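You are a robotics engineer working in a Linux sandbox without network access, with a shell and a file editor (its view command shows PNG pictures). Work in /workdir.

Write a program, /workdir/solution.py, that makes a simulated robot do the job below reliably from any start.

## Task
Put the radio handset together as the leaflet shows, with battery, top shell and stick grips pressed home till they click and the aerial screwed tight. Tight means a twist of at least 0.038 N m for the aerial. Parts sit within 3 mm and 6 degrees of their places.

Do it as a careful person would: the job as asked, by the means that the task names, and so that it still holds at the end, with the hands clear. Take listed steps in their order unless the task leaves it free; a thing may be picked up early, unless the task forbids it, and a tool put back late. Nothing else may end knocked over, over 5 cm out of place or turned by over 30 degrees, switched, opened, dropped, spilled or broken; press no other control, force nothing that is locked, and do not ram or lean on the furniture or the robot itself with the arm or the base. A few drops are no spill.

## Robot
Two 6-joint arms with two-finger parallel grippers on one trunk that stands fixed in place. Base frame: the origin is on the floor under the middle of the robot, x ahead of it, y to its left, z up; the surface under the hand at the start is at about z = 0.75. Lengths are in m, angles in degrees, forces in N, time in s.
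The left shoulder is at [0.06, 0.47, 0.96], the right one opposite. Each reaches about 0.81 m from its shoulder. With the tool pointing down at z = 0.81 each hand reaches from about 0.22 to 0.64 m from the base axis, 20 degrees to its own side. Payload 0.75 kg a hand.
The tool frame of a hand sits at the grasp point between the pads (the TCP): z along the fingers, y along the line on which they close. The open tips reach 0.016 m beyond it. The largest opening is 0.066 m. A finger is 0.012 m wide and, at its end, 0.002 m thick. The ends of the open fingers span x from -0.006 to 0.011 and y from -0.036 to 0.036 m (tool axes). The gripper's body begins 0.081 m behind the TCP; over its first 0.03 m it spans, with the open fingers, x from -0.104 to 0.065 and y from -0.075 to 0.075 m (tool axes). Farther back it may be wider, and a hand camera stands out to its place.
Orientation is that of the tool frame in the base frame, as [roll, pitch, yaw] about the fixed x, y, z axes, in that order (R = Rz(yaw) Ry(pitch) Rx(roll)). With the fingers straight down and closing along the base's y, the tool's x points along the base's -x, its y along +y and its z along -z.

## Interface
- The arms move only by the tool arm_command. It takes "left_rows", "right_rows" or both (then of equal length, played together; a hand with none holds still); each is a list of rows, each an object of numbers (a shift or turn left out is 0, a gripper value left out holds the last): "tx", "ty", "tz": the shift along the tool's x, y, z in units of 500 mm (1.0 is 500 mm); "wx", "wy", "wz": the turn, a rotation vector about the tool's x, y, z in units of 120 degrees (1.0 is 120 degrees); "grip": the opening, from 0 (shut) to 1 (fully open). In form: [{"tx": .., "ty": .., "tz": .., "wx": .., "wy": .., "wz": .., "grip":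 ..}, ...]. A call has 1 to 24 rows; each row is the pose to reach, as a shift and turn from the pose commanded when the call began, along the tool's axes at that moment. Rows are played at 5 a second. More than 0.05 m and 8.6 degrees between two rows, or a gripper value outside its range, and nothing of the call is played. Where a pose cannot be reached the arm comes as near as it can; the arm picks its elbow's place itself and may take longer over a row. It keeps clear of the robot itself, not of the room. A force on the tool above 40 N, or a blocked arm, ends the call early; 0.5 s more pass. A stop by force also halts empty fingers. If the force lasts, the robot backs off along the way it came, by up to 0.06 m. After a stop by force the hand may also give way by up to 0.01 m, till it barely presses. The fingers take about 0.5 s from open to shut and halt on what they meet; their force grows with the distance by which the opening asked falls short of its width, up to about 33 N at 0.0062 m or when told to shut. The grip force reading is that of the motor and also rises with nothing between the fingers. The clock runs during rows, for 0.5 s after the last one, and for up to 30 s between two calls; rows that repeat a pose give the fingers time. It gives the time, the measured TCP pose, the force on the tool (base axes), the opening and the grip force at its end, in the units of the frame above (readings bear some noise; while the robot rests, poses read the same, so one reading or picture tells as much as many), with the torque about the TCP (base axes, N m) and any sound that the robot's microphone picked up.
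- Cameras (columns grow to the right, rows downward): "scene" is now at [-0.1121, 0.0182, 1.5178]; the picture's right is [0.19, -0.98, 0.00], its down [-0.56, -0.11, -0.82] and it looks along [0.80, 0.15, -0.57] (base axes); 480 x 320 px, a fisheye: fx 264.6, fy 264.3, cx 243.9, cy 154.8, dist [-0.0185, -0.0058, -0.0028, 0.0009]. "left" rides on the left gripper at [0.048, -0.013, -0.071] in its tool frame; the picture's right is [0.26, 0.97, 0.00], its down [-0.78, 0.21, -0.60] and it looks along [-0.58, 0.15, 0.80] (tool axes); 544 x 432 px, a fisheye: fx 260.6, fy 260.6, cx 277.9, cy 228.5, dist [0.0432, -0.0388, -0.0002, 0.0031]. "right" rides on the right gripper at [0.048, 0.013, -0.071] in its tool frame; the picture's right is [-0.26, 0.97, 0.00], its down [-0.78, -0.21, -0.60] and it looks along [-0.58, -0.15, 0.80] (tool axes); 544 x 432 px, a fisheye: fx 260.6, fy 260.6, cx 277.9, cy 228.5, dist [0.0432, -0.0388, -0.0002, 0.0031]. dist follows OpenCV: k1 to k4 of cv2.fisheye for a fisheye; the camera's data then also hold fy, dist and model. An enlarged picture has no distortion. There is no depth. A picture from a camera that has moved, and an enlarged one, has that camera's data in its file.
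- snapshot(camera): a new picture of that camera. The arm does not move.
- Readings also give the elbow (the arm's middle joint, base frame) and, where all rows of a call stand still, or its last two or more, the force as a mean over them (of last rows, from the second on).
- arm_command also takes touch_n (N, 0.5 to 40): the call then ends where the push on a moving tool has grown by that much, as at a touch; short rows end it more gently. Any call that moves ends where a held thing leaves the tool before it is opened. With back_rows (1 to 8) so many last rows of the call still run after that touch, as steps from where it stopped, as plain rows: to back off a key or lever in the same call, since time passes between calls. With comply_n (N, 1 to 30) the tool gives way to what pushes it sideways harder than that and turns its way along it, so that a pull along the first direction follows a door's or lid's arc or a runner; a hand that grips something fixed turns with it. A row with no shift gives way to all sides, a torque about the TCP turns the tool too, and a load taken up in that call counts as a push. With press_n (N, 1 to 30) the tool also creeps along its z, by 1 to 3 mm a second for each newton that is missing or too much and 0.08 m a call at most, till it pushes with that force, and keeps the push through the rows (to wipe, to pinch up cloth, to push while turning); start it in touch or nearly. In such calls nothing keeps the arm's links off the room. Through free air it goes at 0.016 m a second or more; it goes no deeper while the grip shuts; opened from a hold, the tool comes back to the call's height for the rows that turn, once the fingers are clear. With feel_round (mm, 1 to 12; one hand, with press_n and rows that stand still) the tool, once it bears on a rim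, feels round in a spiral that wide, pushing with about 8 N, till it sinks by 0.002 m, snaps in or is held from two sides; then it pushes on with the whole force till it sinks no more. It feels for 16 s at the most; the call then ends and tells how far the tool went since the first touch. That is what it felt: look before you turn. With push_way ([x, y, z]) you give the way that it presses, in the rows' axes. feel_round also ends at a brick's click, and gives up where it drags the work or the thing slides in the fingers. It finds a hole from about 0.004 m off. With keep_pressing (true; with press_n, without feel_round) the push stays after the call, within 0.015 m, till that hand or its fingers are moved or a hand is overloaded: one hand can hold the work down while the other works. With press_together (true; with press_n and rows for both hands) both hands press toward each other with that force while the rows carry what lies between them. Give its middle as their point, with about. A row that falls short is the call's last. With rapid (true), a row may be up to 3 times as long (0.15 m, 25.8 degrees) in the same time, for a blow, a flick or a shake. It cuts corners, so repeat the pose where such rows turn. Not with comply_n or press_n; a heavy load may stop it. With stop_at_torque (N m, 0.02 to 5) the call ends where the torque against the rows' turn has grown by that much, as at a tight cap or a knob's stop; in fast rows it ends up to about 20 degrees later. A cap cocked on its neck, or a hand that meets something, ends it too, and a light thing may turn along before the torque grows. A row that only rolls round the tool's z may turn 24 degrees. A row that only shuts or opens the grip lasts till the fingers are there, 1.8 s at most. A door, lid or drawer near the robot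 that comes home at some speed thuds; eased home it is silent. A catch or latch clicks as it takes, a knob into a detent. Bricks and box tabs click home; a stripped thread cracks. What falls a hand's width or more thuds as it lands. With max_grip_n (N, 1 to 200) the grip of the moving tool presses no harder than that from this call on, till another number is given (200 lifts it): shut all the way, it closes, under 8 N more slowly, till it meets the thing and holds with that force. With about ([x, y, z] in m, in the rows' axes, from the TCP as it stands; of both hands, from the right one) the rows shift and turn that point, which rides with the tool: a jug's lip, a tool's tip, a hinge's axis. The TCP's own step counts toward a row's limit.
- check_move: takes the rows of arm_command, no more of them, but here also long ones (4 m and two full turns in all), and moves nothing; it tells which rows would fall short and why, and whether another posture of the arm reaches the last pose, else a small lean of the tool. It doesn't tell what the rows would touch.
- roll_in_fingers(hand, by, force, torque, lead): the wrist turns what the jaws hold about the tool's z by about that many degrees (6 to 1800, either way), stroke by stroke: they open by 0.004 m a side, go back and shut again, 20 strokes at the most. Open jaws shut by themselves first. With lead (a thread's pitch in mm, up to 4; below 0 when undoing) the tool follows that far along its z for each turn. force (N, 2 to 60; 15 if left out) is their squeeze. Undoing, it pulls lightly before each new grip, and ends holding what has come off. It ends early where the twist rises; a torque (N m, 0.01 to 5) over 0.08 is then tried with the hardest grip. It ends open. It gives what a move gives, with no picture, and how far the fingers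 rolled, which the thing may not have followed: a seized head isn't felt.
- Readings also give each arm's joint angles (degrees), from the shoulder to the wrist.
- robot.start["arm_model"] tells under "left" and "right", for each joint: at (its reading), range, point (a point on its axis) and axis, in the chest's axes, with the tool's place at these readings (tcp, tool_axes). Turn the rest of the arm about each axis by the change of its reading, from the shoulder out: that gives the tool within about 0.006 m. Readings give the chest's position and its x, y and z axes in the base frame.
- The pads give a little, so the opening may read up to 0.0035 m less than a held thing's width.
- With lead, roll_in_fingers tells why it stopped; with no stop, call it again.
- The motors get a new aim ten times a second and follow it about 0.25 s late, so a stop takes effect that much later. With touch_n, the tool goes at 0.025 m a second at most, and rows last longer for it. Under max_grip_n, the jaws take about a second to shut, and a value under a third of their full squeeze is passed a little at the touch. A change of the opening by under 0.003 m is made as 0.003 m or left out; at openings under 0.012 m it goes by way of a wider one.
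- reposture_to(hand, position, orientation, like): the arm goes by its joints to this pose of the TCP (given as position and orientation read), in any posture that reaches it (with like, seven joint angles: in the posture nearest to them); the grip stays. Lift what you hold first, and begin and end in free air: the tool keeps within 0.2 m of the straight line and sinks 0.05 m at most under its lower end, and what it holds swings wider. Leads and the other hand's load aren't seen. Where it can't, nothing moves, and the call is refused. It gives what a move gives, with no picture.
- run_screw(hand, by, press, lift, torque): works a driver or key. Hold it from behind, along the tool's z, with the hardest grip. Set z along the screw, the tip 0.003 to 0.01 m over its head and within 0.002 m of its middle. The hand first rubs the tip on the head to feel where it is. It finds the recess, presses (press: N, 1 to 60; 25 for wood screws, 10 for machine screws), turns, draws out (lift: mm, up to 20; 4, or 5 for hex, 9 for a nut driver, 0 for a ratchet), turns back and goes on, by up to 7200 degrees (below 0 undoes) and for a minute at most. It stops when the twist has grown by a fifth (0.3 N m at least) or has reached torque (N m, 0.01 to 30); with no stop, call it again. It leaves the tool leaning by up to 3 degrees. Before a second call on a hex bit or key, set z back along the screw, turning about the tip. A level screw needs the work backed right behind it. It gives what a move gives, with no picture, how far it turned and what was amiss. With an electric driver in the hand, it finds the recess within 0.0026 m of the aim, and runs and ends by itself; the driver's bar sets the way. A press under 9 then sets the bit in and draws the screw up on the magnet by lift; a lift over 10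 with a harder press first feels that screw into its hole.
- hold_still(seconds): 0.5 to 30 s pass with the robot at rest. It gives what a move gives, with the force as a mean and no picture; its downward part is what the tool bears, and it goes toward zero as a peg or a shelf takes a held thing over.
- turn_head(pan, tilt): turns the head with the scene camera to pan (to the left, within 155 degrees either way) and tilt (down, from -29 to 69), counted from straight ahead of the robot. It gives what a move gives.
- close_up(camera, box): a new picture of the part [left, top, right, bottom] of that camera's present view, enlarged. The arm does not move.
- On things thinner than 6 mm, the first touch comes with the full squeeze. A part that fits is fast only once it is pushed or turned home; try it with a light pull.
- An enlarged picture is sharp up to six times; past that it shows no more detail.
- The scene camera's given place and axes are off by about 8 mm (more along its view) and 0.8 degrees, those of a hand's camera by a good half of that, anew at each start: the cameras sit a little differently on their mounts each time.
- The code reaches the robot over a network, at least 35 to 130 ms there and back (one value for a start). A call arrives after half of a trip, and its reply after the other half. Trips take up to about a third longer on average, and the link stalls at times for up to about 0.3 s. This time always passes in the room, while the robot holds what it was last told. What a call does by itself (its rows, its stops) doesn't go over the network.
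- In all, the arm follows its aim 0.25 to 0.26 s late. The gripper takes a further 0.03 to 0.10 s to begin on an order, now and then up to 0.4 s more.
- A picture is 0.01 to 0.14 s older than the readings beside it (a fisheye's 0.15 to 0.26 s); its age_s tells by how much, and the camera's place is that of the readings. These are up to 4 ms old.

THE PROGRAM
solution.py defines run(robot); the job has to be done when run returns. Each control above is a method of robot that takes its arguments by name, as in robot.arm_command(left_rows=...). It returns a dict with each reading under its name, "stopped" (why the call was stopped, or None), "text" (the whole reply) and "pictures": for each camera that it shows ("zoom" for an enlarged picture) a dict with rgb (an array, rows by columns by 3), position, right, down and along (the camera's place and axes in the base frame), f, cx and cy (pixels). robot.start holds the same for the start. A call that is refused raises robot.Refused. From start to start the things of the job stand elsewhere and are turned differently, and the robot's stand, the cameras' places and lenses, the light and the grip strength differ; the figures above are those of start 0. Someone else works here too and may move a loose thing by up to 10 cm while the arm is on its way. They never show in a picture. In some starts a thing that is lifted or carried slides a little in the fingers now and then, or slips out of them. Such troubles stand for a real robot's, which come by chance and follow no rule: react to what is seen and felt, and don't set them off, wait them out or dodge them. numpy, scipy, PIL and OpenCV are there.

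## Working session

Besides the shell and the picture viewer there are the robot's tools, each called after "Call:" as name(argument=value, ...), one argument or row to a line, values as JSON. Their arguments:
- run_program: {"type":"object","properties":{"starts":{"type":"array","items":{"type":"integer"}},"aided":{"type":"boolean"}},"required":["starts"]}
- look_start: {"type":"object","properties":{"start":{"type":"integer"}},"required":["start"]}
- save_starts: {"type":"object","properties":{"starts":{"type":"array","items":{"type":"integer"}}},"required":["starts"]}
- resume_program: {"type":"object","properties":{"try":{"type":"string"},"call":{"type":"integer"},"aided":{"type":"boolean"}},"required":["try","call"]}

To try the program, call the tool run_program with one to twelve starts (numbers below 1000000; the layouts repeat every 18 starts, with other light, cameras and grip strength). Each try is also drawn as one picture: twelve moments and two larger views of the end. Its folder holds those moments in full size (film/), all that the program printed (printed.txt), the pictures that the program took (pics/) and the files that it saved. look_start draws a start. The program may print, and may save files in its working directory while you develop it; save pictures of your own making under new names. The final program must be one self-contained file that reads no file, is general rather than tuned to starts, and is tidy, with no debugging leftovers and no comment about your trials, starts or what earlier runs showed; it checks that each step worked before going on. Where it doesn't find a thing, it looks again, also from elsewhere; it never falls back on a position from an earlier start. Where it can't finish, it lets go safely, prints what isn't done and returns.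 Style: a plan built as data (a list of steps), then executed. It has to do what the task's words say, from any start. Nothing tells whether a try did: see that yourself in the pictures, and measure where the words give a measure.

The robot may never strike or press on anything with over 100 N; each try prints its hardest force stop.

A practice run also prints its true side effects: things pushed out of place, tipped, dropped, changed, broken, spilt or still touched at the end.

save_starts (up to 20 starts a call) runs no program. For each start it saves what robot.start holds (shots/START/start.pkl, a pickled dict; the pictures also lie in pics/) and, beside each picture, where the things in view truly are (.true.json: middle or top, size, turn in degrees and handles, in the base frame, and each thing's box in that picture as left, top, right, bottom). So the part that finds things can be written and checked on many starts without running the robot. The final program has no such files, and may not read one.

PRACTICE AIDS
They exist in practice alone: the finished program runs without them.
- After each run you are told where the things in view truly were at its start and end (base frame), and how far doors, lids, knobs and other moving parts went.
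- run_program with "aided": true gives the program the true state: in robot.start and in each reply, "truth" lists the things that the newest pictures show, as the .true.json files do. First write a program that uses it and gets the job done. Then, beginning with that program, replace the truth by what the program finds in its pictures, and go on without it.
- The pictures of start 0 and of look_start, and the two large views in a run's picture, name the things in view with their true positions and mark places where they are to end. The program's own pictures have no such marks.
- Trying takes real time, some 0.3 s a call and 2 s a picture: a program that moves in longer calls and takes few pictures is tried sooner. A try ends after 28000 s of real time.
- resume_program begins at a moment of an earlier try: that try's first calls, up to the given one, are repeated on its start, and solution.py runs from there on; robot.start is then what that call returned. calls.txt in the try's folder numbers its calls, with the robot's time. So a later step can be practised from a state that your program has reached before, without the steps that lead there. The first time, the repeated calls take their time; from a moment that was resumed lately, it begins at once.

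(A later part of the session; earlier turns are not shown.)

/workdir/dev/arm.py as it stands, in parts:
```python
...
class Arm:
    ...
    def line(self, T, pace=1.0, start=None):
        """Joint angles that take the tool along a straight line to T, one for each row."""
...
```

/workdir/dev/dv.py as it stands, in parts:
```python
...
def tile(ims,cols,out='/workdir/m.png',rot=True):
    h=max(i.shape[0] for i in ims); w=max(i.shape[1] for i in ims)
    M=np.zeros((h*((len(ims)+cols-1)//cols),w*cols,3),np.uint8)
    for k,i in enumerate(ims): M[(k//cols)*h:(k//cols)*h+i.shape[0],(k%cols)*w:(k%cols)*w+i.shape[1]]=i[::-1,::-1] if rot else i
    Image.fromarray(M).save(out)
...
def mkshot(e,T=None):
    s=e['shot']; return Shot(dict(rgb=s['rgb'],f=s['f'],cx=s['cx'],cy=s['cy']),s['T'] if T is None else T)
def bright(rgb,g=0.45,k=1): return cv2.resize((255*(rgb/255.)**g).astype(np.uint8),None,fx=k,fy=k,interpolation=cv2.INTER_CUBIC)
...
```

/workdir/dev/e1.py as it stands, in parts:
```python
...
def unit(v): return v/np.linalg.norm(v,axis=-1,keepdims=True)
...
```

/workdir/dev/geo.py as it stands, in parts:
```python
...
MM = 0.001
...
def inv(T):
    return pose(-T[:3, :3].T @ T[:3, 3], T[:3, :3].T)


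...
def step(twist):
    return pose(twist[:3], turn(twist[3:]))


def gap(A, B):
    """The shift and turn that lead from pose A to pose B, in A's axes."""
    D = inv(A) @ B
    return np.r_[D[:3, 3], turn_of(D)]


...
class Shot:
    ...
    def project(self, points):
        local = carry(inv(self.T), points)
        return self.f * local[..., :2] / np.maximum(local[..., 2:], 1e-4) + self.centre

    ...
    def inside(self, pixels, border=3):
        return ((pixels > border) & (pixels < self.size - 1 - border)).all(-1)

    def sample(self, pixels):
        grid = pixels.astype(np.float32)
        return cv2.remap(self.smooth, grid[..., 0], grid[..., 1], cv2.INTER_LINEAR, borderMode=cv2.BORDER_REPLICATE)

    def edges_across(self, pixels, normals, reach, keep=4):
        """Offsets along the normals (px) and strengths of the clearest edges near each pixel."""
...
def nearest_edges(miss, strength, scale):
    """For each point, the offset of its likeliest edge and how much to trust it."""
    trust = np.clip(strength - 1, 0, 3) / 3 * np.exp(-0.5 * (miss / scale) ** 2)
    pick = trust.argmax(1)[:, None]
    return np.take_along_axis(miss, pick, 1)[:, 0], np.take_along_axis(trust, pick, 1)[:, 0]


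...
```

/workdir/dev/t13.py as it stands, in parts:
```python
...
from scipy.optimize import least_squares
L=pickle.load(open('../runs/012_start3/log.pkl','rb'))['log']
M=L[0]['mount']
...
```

```bash
cd /workdir/dev; cat > t14.py <<'EOF'
from dv import *
from scipy.optimize import least_squares
L=pickle.load(open('../runs/012_start3/log.pkl','rb'))['log']
P0=dict(xa=3.4,za=16.5,ya=0,xb=-6,zb=16,yb=0,xo=3.2,yo=1.4,zo=17,xb2=-8,yb2=3,xa2=20,ya2=3,xo2=20,yo2=15,xw=-3.2,yw=1.2,zw=-1.5,xw1=-4,xw2=8,yw2=3)
def segs(p):
    A=(p['xa'],p['ya'],p['za']);B=(p['xb'],p['yb'],p['zb']);O=(p['xo'],p['yo'],p['zo']);W=(p['xw'],p['yw'],p['zw']);z=-22
    return np.array([(A,B),(B,(p['xb2'],p['yb2'],z)),(O,(p['xo2'],p['yo2'],z)),(A,(p['xa2'],p['ya2'],z)),(W,(p['xw1'],p['yw2'],z)),(W,(p['xw2'],p['yw2'],z)),(A,O)])*MM
# rough lines picked by hand: (index, sign, segment, pixel)
picks=[(0,-1,1,(12,430)),(0,1,1,(447,540)),(4,-1,1,(30,542)),(4,1,1,(332,542)),(0,-1,2,(0,177.5)),(0,1,2,(543,311)),(4,-1,2,(0,145)),(4,1,2,(543,287)),
(0,-1,3,(0,220)),(4,-1,3,(0,300)),(4,1,3,(543,415)),(0,1,3,(543,352)),(0,-1,4,(0,388)),(0,1,4,(483,542)),(4,1,4,(373,542)),(4,-1,4,(0,500)),(0,-1,5,(0,298)),(4,1,5,(488,542)),(4,-1,5,(0,442)),(0,1,5,(543,430))]
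corners=[(0,-1,0,0,(144,173.5)),(0,-1,0,1,(143,212)),(0,-1,4,0,(104,235)),(0,1,0,0,(412,242)),(0,1,0,1,(397,273)),(0,1,4,0,(430,308)),(4,-1,0,0,(174.5,116)),(4,-1,0,1,(160,188)),(4,-1,4,0,(124,248)),(4,1,0,0,(342,159)),(4,1,0,1,(316,230)),(4,1,4,0,(353,295)),(4,-1,2,0,(163,112)),(4,1,2,0,(351,161)),(0,-1,2,0,(140,171.5)),(0,1,2,0,(414,242.5))]
keys=list(P0); SH={i:mkshot(L[i]) for i in range(28)}
def proj(i,s,x):
    p=dict(zip(keys,x[12:])); e=L[i]; c=x[:6] if e['side']=='left' else x[6:12]; SH[i].T=e['mount']@step(c)
    return SH[i].project(segs(p)*(1,s,1)+(0,s*e['r'][e['side']+'_width']/2,0))
def dist(seg,px):
    d=unit(seg[1]-seg[0]); return (np.array(px)-seg[0])@np.array([-d[1],d[0]])
def prior(x):
    p=dict(zip(keys,x[12:])); return np.r_[x[:12]/np.array(([0.005]*3+[0.006]*3)*2),(p['xb']+6)*30,(p['zb']-16)*30,(x[12:]-list(P0.values()))/10]
def res(x):
    out=[dist(proj(i,s,x)[k],px) for i,s,k,px in picks]
    for i,s,k,j,px in corners: out+=list(proj(i,s,x)[k,j]-px)
    return np.r_[out,prior(x)]
sc=np.r_[[1e-3]*12,[1]*len(keys)]
r=least_squares(res,np.r_[np.zeros(12),list(P0.values())],x_scale=sc,loss='soft_l1'); x=r.x; print(r.fun[:len(picks)].round(1))
Mt=L[0]['mount']@step(x[:6]); F=np.diag([1,-1,1,1.]); x[6:12]=gap(L[14]['mount'],F@Mt@np.diag([-1,1,1,1.]))
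use=[i for i in range(28) if L[i]['tag']=='fing' and L[i]['r'][L[i]['side']+'_width']>0.005]
# coarse search for the right camera
def score(x,idx):
    t=0
    for i in idx:
        for s in (1,-1):
            for seg in proj(i,s,x)[:3]:
                px=seg[0]+np.linspace(0.1,0.9,15)[:,None]*(seg[1]-seg[0]); d=unit(seg[1]-seg[0]); n=np.array([-d[1],d[0]]); m=SH[i].inside(px)
                if m.any(): t+=np.abs(np.log(10+SH[i].sample((px[m]+4*n)[None]).mean(-1))-np.log(10+SH[i].sample((px[m]-4*n)[None]).mean(-1))).sum()
    return t
rng=np.random.default_rng(0); best=score(x,[14,17])
for it in range(1500):
    y=x.copy(); y[6:9]+=rng.normal(size=3)*0.004*(1-it/1600); s=score(y,[14,17])
    if s>best: best,x=s,y
for scale in (8,5,3,2,1.2,0.8,0.8):
    obs=[]
    for i in use:
        for s in (1,-1):
            for k,seg in enumerate(proj(i,s,x)):
                if k in (3,6) and scale>2: continue
                n_=int(np.linalg.norm(seg[1]-seg[0])/12)+1; px=seg[0]+((np.arange(n_)+0.5)/n_)[:,None]*(seg[1]-seg[0]); px=px[SH[i].inside(px)]
                if not len(px): continue
                d=unit(seg[1]-seg[0]); n=np.tile([-d[1],d[0]],(len(px),1)); pl,st=SH[i].edges_across(px,n,int(2.5*scale+2)); miss,tr=nearest_edges(pl,st,scale)
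                obs.append((i,s,k,px+n*miss[:,None],tr))
    def res(x):
        pr={(i,s):proj(i,s,x) for i in use for s in (1,-1)}
        return np.r_[np.concatenate([dist(pr[i,s][k],px)*np.sqrt(tr)/scale for i,s,k,px,tr in obs]),prior(x)]
    r=least_squares(res,x,x_scale=sc,max_nfev=6); x=r.x
    print(scale,[round(np.concatenate([o[4] for o in obs if o[2]==k] or [[0]]).mean(),2) for k in range(7)],r.fun.std()*scale)
sd=np.sqrt(np.diag(np.linalg.inv(r.jac.T@r.jac)))
print(', '.join(f'{k}={v:.2f}(±{e:.2f})' for k,v,e in zip(keys,x[12:],sd[12:])))
for i,c in ((0,x[:6]),(14,x[6:12])): print(c,'\n',L[i]['mount'][:3,3],'\n',(L[i]['mount']@step(c))[:3])
ims=[]
for i in (0,4,14,20):
    im=bright(SH[i].rgb,0.5,1.6)
    for s in (1,-1):
        for seg in proj(i,s,x): cv2.line(im,*[tuple((((p+0.5)*1.6-0.5)*16).astype(int)) for p in seg],(0,255,0),1,cv2.LINE_AA,4)
    ims.append(im)
tile(ims,2,rot=False)
EOF
python3 t14.py
```

```text
[ 0.7  0.9 -0.4 -0.5 -0.8 -1.1  0.2  0.2  3.5 -0.   0.2  0.6  3.   0.8  0.4 21.9 -2.9 -0.4 -0.9 -1. ]
8 [np.float64(0.88), np.float64(0.91), np.float64(0.96), np.float64(0.0), np.float64(0.81), np.float64(0.88), np.float64(0.0)] 1.317537056396689
5 [np.float64(0.87), np.float64(0.91), np.float64(0.97), np.float64(0.0), np.float64(0.85), np.float64(0.91), np.float64(0.0)] 0.6856795844400427
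3 [np.float64(0.85), np.float64(0.91), np.float64(0.97), np.float64(0.0), np.float64(0.84), np.float64(0.91), np.float64(0.0)] 0.4484491597323851
2 [np.float64(0.84), np.float64(0.9), np.float64(0.96), np.float64(0.18), np.float64(0.84), np.float64(0.89), np.float64(0.48)] 0.44377743808709075
1.2 [np.float64(0.82), np.float64(0.88), np.float64(0.94), np.float64(0.13), np.float64(0.82), np.float64(0.86), np.float64(0.48)] 0.3247030359240138
0.8 [np.float64(0.79), np.float64(0.85), np.float64(0.91), np.float64(0.09), np.float64(0.79), np.float64(0.8), np.float64(0.4)] 0.2674633357311675
0.8 [np.float64(0.8), np.float64(0.85), np.float64(0.91), np.float64(0.1), np.float64(0.79), np.float64(0.8), np.float64(0.4)] 0.2662359422848816
xa=3.40(±0.07), za=16.04(±0.14), ya=-0.11(±0.02), xb=-6.00(±0.03), zb=16.00(±0.03), yb=-0.13(±0.01), xo=3.42(±0.08), yo=1.22(±0.04), zo=17.84(±0.16), xb2=-19.70(±0.20), yb2=3.67(±0.02), xa2=19.64(±0.21), ya2=2.98(±0.16), xo2=11.34(±0.18), yo2=18.46(±0.11), xw=-2.48(±0.09), yw=1.76(±0.01), zw=-1.47(±0.10), xw1=-9.94(±0.18), xw2=1.42(±0.18), yw2=3.84(±0.02)
[ 0.0005  0.0051  0.0083  0.0057  0.0019 -0.0082] 
 [ 0.0488 -0.0122 -0.071 ] 
 [[ 0.2638 -0.7777 -0.5707  0.0402]
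 [ 0.9646  0.2143  0.154  -0.0095]
 [ 0.0025 -0.5911  0.8066 -0.0673]]
[ 0.0055  0.0034  0.0097  0.0029 -0.0027 -0.0029] 
 [ 0.0461  0.0127 -0.0711] 
 [[-0.255  -0.7791 -0.5727  0.0364]
 [ 0.9669 -0.2032 -0.1541  0.0158]
 [ 0.0037 -0.5931  0.8051 -0.0653]]
```

View /workdir/m.png

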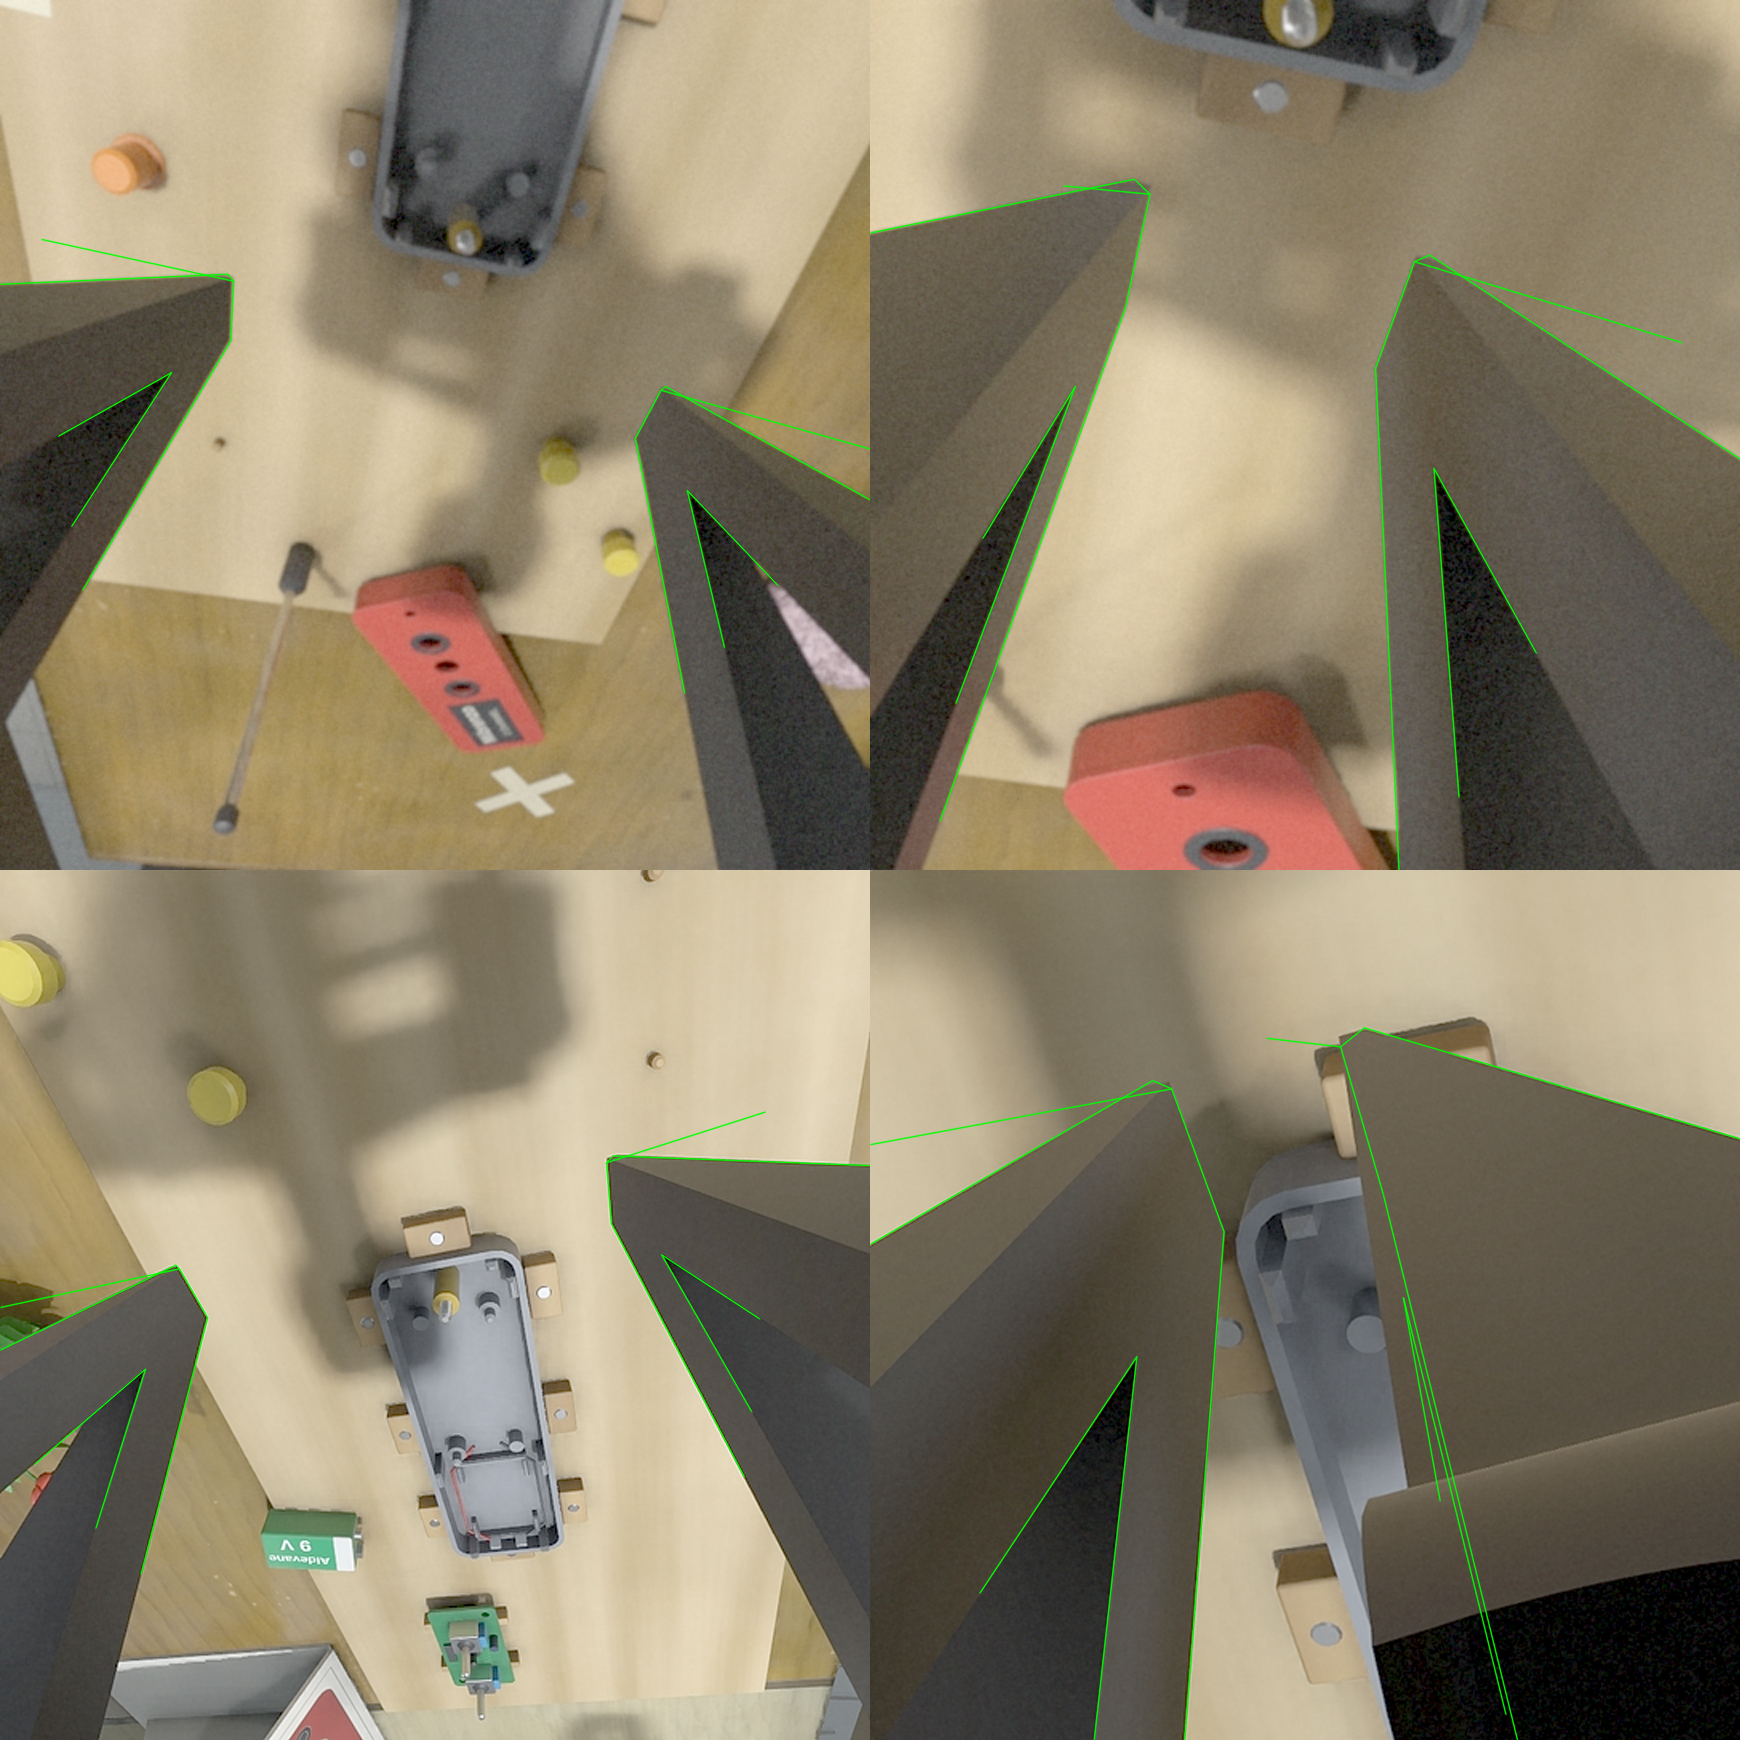

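```bash
cd /workdir; ls; ls dev runs; cat dev/geo.py
```

```text
dev
m.png
m2.png
pics
runs
shots
solution.py
start0
tab.py
dev:
SH.pkl
ab.pkl
arm.py
build.py
dv.py
e1.py
e2.py
e3.py
e4.py
err1.py
geo.py
kin0.py
lib0.py
models.py
mont.py
poses009.pkl
t1.py
t10.py
t11.py
t12.py
t13.py
t14.py
t2.py
t3.py
t4.py
t5.py
t6.py
t7.py
t8.py
t9.py
x0.py

runs:
002_start1
003_start0
004_start0
005_start0
006_start0
008_start0
009_start1
010_start1
011_start101
011_start102
011_start103
011_start104
011_start105
011_start106
012_start0
012_start1
012_start2
012_start3
013_start1
import math
import cv2
import numpy as np
from scipy.spatial import ConvexHull
from scipy.spatial.transform import Rotation

MM = 0.001


# ---------------------------------------------------------------- poses

def pose(p=(0, 0, 0), R=None):
    T = np.eye(4)
    T[:3, 3] = p
    if R is not None:
        T[:3, :3] = R
    return T


def rpy(roll=0.0, pitch=0.0, yaw=0.0):
    return Rotation.from_euler("xyz", [roll, pitch, yaw], degrees=True).as_matrix()


def turn(vector):
    return Rotation.from_rotvec(vector).as_matrix()


def turn_of(R):
    return Rotation.from_matrix(R[:3, :3]).as_rotvec()


def inv(T):
    return pose(-T[:3, :3].T @ T[:3, 3], T[:3, :3].T)


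def carry(T, points):
    return np.asarray(points) @ T[:3, :3].T + T[:3, 3]


def step(twist):
    return pose(twist[:3], turn(twist[3:]))


def gap(A, B):
    """The shift and turn that lead from pose A to pose B, in A's axes."""
    D = inv(A) @ B
    return np.r_[D[:3, 3], turn_of(D)]


def unit(v):
    v = np.asarray(v, float)
    return v / np.maximum(np.linalg.norm(v, axis=-1, keepdims=True), 1e-12)


def shifted(T, offset):
    return pose(T[:3, 3] + offset, T[:3, :3])


DOWN = rpy(180, 0, 180)


# ---------------------------------------------------------------- shapes

def outline(width, length, radius=0.0, centre=(0, 0), pieces=4):
    """Corners of a rectangle with rounded corners, counter-clockwise."""
    points = []
    for k, (sx, sy) in enumerate(((1, 1), (-1, 1), (-1, -1), (1, -1))):
        for a in np.radians(90 * k + np.linspace(0, 90, pieces + 1 if radius else 1)):
            points.append((sx * (width / 2 - radius) + radius * math.cos(a), sy * (length / 2 - radius) + radius * math.sin(a)))
    return np.array(points) + centre


def circle(radius, centre=(0, 0), pieces=24):
    a = np.linspace(0, 2 * np.pi, pieces, endpoint=False)
    return np.c_[np.cos(a), np.sin(a)] * radius + centre


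def level(points, z):
    return np.c_[points, np.full(len(points), z)]


class Shape:
    """The edges that a camera can find on a thing, and the convex solids that hide edges. Built in mm."""

    def __init__(self, spacing=1.5):
        self.spacing = spacing
        self.points, self.tangents = np.zeros((0, 3)), np.zeros((0, 3))
        self.cones, self.solids, self.corners = [], [], []

    def line(self, a, b):
        a, b = np.array(a, float), np.array(b, float)
        n = max(1, int(np.linalg.norm(b - a) / self.spacing + 0.47))
        along = (np.arange(n)[:, None] + 0.5) / n
        self.points = np.r_[self.points, (a + along * (b - a)) * MM]
        self.tangents = np.r_[self.tangents, np.tile(unit(b - a), (n, 1))]

    def path(self, corners):
        for a, b in zip(corners[:-1], corners[1:]):
            self.line(a, b)

    def loop(self, corners, z):
        self.path(level(np.r_[corners, corners[:1]], z))

    def ring(self, radius, z, centre=(0, 0)):
        rim = circle(1.0, pieces=max(10, int(2 * np.pi * radius / self.spacing + 0.47)))
        self.points = np.r_[self.points, level(rim * radius + centre, z) * MM]
        self.tangents = np.r_[self.tangents, level(rim[:, ::-1] * (-1, 1), 0)]

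    def solid(self, corners):
        corners = np.array(corners, float) * MM
        self.corners.append(corners)
        self.solids.append(np.unique(ConvexHull(corners).equations.round(6), axis=0))

    def prism(self, corners, bottom, top, foot=True):
        self.solid(np.r_[level(corners, bottom), level(corners, top)])
        self.loop(corners, top)
        if foot:
            self.loop(corners, bottom)
        if len(corners) == 4:
            for x, y in corners:
                self.line((x, y, bottom), (x, y, top))

    def turned(self, profile, centre=(0, 0)):
        """A round body from its (radius, height) corners."""
        for r, z in profile:
            self.ring(r, z, centre)
        for (r0, z0), (r1, z1) in zip(profile[:-1], profile[1:]):
            if z1 - z0 > 0.2:
                self.solid(np.r_[level(circle(r0, centre, 12), z0), level(circle(r1, centre, 12), z1)])
                self.cones.append((np.array(centre) * MM, r0 * MM, z0 * MM, r1 * MM, z1 * MM))

    def edges(self, eye):
        """Edge points and tangents, with the outlines of the round bodies as seen from eye."""
        points, tangents = [self.points], [self.tangents]
        for centre, r0, z0, r1, z1 in self.cones:
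            out = eye[:2] - centre
            cosine = (r0 + (r1 - r0) * (eye[2] - z0) / (z1 - z0)) / max(np.linalg.norm(out), 1e-9)
            n = int((z1 - z0) / MM / self.spacing + 0.47)
            if abs(cosine) < 0.98 and n:
                for a in math.atan2(out[1], out[0]) + np.array([1, -1]) * math.acos(cosine):
                    side = np.array([math.cos(a), math.sin(a)])
                    low, high = np.r_[centre + r0 * side, z0], np.r_[centre + r1 * side, z1]
                    points.append(low + (np.arange(n)[:, None] + 0.5) / n * (high - low))
                    tangents.append(np.tile(unit(high - low), (n, 1)))
        return np.concatenate(points), np.concatenate(tangents)

    def hides(self, eye, points, margin=-0.1 * MM):
        """Which points lie behind one of the solids, grown by margin."""
        hidden = np.zeros(len(points), bool)
        for planes in self.solids:
            start = planes[:, :3] @ eye + planes[:, 3] - margin
            slope = (points - eye) @ planes[:, :3].T
            at = -start / np.where(np.abs(slope) < 1e-12, 1e-12, slope)
            enter = np.where(slope < 0, at, 0).max(1)
            leave = np.where(slope >= 0, at, 1).min(1)
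            hidden |= (enter < leave) & (enter < 1)
        return hidden


# ---------------------------------------------------------------- pictures

class Shot:
    """An enlarged picture with the pose of its camera (x right, y down, z along the view)."""

    def __init__(self, picture, T=None):
        self.rgb = picture["rgb"]
        self.smooth = cv2.GaussianBlur(self.rgb.astype(np.float32), (0, 0), 0.9)
        self.f, self.centre = picture["f"], np.array([picture["cx"], picture["cy"]])
        self.T = camera_pose(picture) if T is None else T
        self.size = np.array(self.rgb.shape[1::-1])

    def project(self, points):
        local = carry(inv(self.T), points)
        return self.f * local[..., :2] / np.maximum(local[..., 2:], 1e-4) + self.centre

    def ray(self, pixel):
        pixel = np.asarray(pixel, float)
        local = np.concatenate([(pixel - self.centre) / self.f, np.ones_like(pixel[..., :1])], -1)
        return unit(local @ self.T[:3, :3].T)

    def on_level(self, pixel, z):
        ray = self.ray(pixel)
        return self.T[:3, 3] + ray * ((z - self.T[2, 3]) / ray[..., 2:])

    def inside(self, pixels, border=3):
        return ((pixels > border) & (pixels < self.size - 1 - border)).all(-1)

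    def sample(self, pixels):
        grid = pixels.astype(np.float32)
        return cv2.remap(self.smooth, grid[..., 0], grid[..., 1], cv2.INTER_LINEAR, borderMode=cv2.BORDER_REPLICATE)

    def edges_across(self, pixels, normals, reach, keep=4):
        """Offsets along the normals (px) and strengths of the clearest edges near each pixel."""
        offsets = np.arange(-reach - 2, reach + 3)
        across = pixels[:, None] + offsets[None, :, None] * normals[:, None]
        along = normals[:, None, ::-1] * (-1, 1)
        profile = sum(self.sample(across + k * along) for k in (-3, -1.5, 0, 1.5, 3)) / 5
        change = (profile[:, 2:] - profile[:, :-2]) / 2
        slope = np.sqrt((change ** 2).mean(-1) + 3 * change.var(-1))
        before, peak, after = slope[:, :-2], slope[:, 1:-1], slope[:, 2:]
        strength = np.where((peak > before) & (peak >= after), peak / (0.7 + 0.012 * profile[:, 2:-2].mean(-1)), 0)
        place = offsets[2:-2] + 0.5 * (before - after) / np.minimum(before - 2 * peak + after, -1e-6)
        best = np.argsort(-strength, 1)[:, :keep]
        return np.take_along_axis(place, best, 1), np.take_along_axis(strength, best, 1)


def camera_pose(picture):
    axes = np.array([picture["right"], picture["down"], picture["along"]], float).T
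    return pose(picture["position"], Rotation.from_matrix(axes).as_matrix())


def seen_edges(shape, T, shot, screens=()):
    """The shape's edge points in view: their indices, points, pixels and normals in the picture."""
    eye = carry(inv(T), shot.T[:3, 3])
    points, tangents = shape.edges(eye)
    world = carry(T, points)
    pixels = shot.project(world)
    along = shot.project(carry(T, points + 1e-4 * tangents)) - pixels
    depth = (world - shot.T[:3, 3]) @ shot.T[:3, 2]
    index = np.flatnonzero(shot.inside(pixels) & (depth > 0.02) & (np.linalg.norm(along, axis=1) * depth > 3e-5 * shot.f))
    index = index[~shape.hides(eye, points[index])]
    for other, place, margin in screens:
        index = index[~other.hides(carry(inv(place), shot.T[:3, 3]), carry(inv(place), world[index]), margin)]
    return index, points[index], pixels[index], unit(along[index])[:, ::-1] * (-1, 1)


def slopes(points, normals, T, shot):
    """How far each point moves along its normal (px) for a small shift and turn of the shape."""
    local = inv(shot.T) @ T
    at = carry(local, points)
    push = np.c_[normals, -(normals * at[:, :2]).sum(1) / at[:, 2]] * (shot.f / at[:, 2:]) @ local[:3, :3]
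    return np.c_[push, np.cross(points, push)]


def nearest_edges(miss, strength, scale):
    """For each point, the offset of its likeliest edge and how much to trust it."""
    trust = np.clip(strength - 1, 0, 3) / 3 * np.exp(-0.5 * (miss / scale) ** 2)
    pick = trust.argmax(1)[:, None]
    return np.take_along_axis(miss, pick, 1)[:, 0], np.take_along_axis(trust, pick, 1)[:, 0]


def refine(shape, T, shots, screens=(), guess=None, stiffness=None, scales=(5, 2.5, 1.2, 0.8)):
    """Lay the shape's edges on the pictures' edges. Returns the pose, the share of edges found and the information."""
    guess = T if guess is None else guess
    stiffness = np.diag([1e3] * 3 + [10.0] * 3) if stiffness is None else stiffness
    share, information = 0.0, np.zeros((6, 6))
    for scale in scales:
        found = []
        for shot in shots:
            _, points, pixels, normals = seen_edges(shape, T, shot, screens)
            if len(points):
                found.append((shot, points, pixels, normals) + shot.edges_across(pixels, normals, int(2.5 * scale + 2)))
        if sum(len(f[1]) for f in found) < 12:
            return T, 0.0, np.zeros((6, 6))
        for _ in range(5):
            information, pull, trusts = np.zeros((6, 6)), np.zeros(6), []
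            for shot, points, pixels, normals, place, strength in found:
                moved = ((shot.project(carry(T, points)) - pixels) * normals).sum(1)
                miss, trust = nearest_edges(place - moved[:, None], strength, scale)
                J = slopes(points, normals, T, shot)
                weighted = J.T * trust / (2 * scale) ** 2
                information += weighted @ J
                pull += weighted @ miss
                trusts.append(trust)
            T = T @ step(np.linalg.solve(information + stiffness, pull + stiffness @ gap(T, guess)))
        share = np.concatenate(trusts).mean()
    return T, share, information


def edge_maps(shot, shrink):
    """Edge strength of the shrunken picture for eight directions."""
    small = cv2.resize(shot.smooth, None, fx=1 / shrink, fy=1 / shrink, interpolation=cv2.INTER_AREA)
    gx, gy = (cv2.Sobel(small, cv2.CV_32F, dx, 1 - dx) / 8 for dx in (1, 0))
    floor = 1.0 + 0.03 * cv2.blur(small.mean(-1), (3, 3))
    maps = []
    for a in np.arange(8) * np.pi / 8:
        across, along = (np.sqrt((g ** 2).mean(-1) + 3 * g.var(-1)) for g in (gx * math.cos(a) + gy * math.sin(a), gy * math.cos(a) - gx * math.sin(a)))
        strength = np.clip((across - 1.5 * along) / floor - 0.3, 0, 1).astype(np.float32)
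        maps.append(cv2.GaussianBlur(strength, (0, 0), 0.8) - 0.6 * cv2.GaussianBlur(strength, (0, 0), 4))
    return maps


def candidates(shape, T, shot, screens, reach, rolls=(0,), ranges=(1,), keep=3):
    """Poses within reach (m) across the line of sight at which the shape's edges fall on edges of the picture."""
    eye = shot.T[:3, 3]
    _, points, pixels, _ = seen_edges(shape, T, shot, screens)
    if len(points) < 12:
        return []
    middle = carry(T, points.mean(0))
    sight, distance = unit(middle - eye), np.linalg.norm(middle - eye)
    shrink = int(np.clip(np.ptp(pixels, axis=0).max() / 110, 1, 4))
    r = int(min(reach * shot.f / distance, 200) / shrink) + 1
    maps = [np.pad(m, r + 1) for m in edge_maps(shot, shrink)]
    peaks = []
    for roll in rolls:
        for factor in ranges:
            trial = pose(eye + (middle - eye) * factor, turn(sight * math.radians(roll))) @ pose(-middle) @ T
            _, points, pixels, normals = seen_edges(shape, trial, shot, screens)
            every = max(1, len(points) // 250)
            cells = np.round((pixels[::every] + 0.5) / shrink - 0.5).astype(int)
            bins = np.round(np.arctan2(normals[::every, 1], normals[::every, 0]) * 8 / np.pi).astype(int) % 8
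            score = np.zeros((2 * r + 1, 2 * r + 1), np.float32)
            for (u, v), b in zip(cells, bins):
                score += maps[b][v + 1:v + 2 * r + 2, u + 1:u + 2 * r + 2]
            score /= max(len(cells), 12)
            tops = np.argwhere((score == cv2.dilate(score, np.ones((5, 5)))) & (score > max(0.7 * score.max(), 0)))
            peaks += [(score[v, u], trial, (np.array([u, v]) - r) * shrink) for v, u in tops]
    poses = []
    for _, trial, shift in sorted(peaks, key=lambda p: -p[0]):
        at = carry(trial, carry(inv(T), middle))
        moved = shifted(trial, eye + shot.ray(shot.project(at) + shift) * np.linalg.norm(at - eye) - at)
        if all(np.linalg.norm(gap(moved, other) * (1, 1, 1, 0.03, 0.03, 0.03)) > 0.0015 for other in poses):
            poses.append(moved)
        if len(poses) == keep:
            break
    return poses


def locate(shape, T, shots, screens=(), reach=0.01, rolls=(0,), ranges=(1,), stiffness=None, keep=3):
    """The best fit of the shape within reach of pose T: pose, share of edges found, information."""
    starts = [T] + candidates(shape, T, shots[0], screens, reach, rolls, ranges, keep)
    fits = [refine(shape, start, shots, screens, T, stiffness, (4, 2, 1.2)) for start in starts]
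    return refine(shape, max(fits, key=lambda f: f[1])[0], shots, screens, T, stiffness, (1.5, 0.8, 0.8))
```

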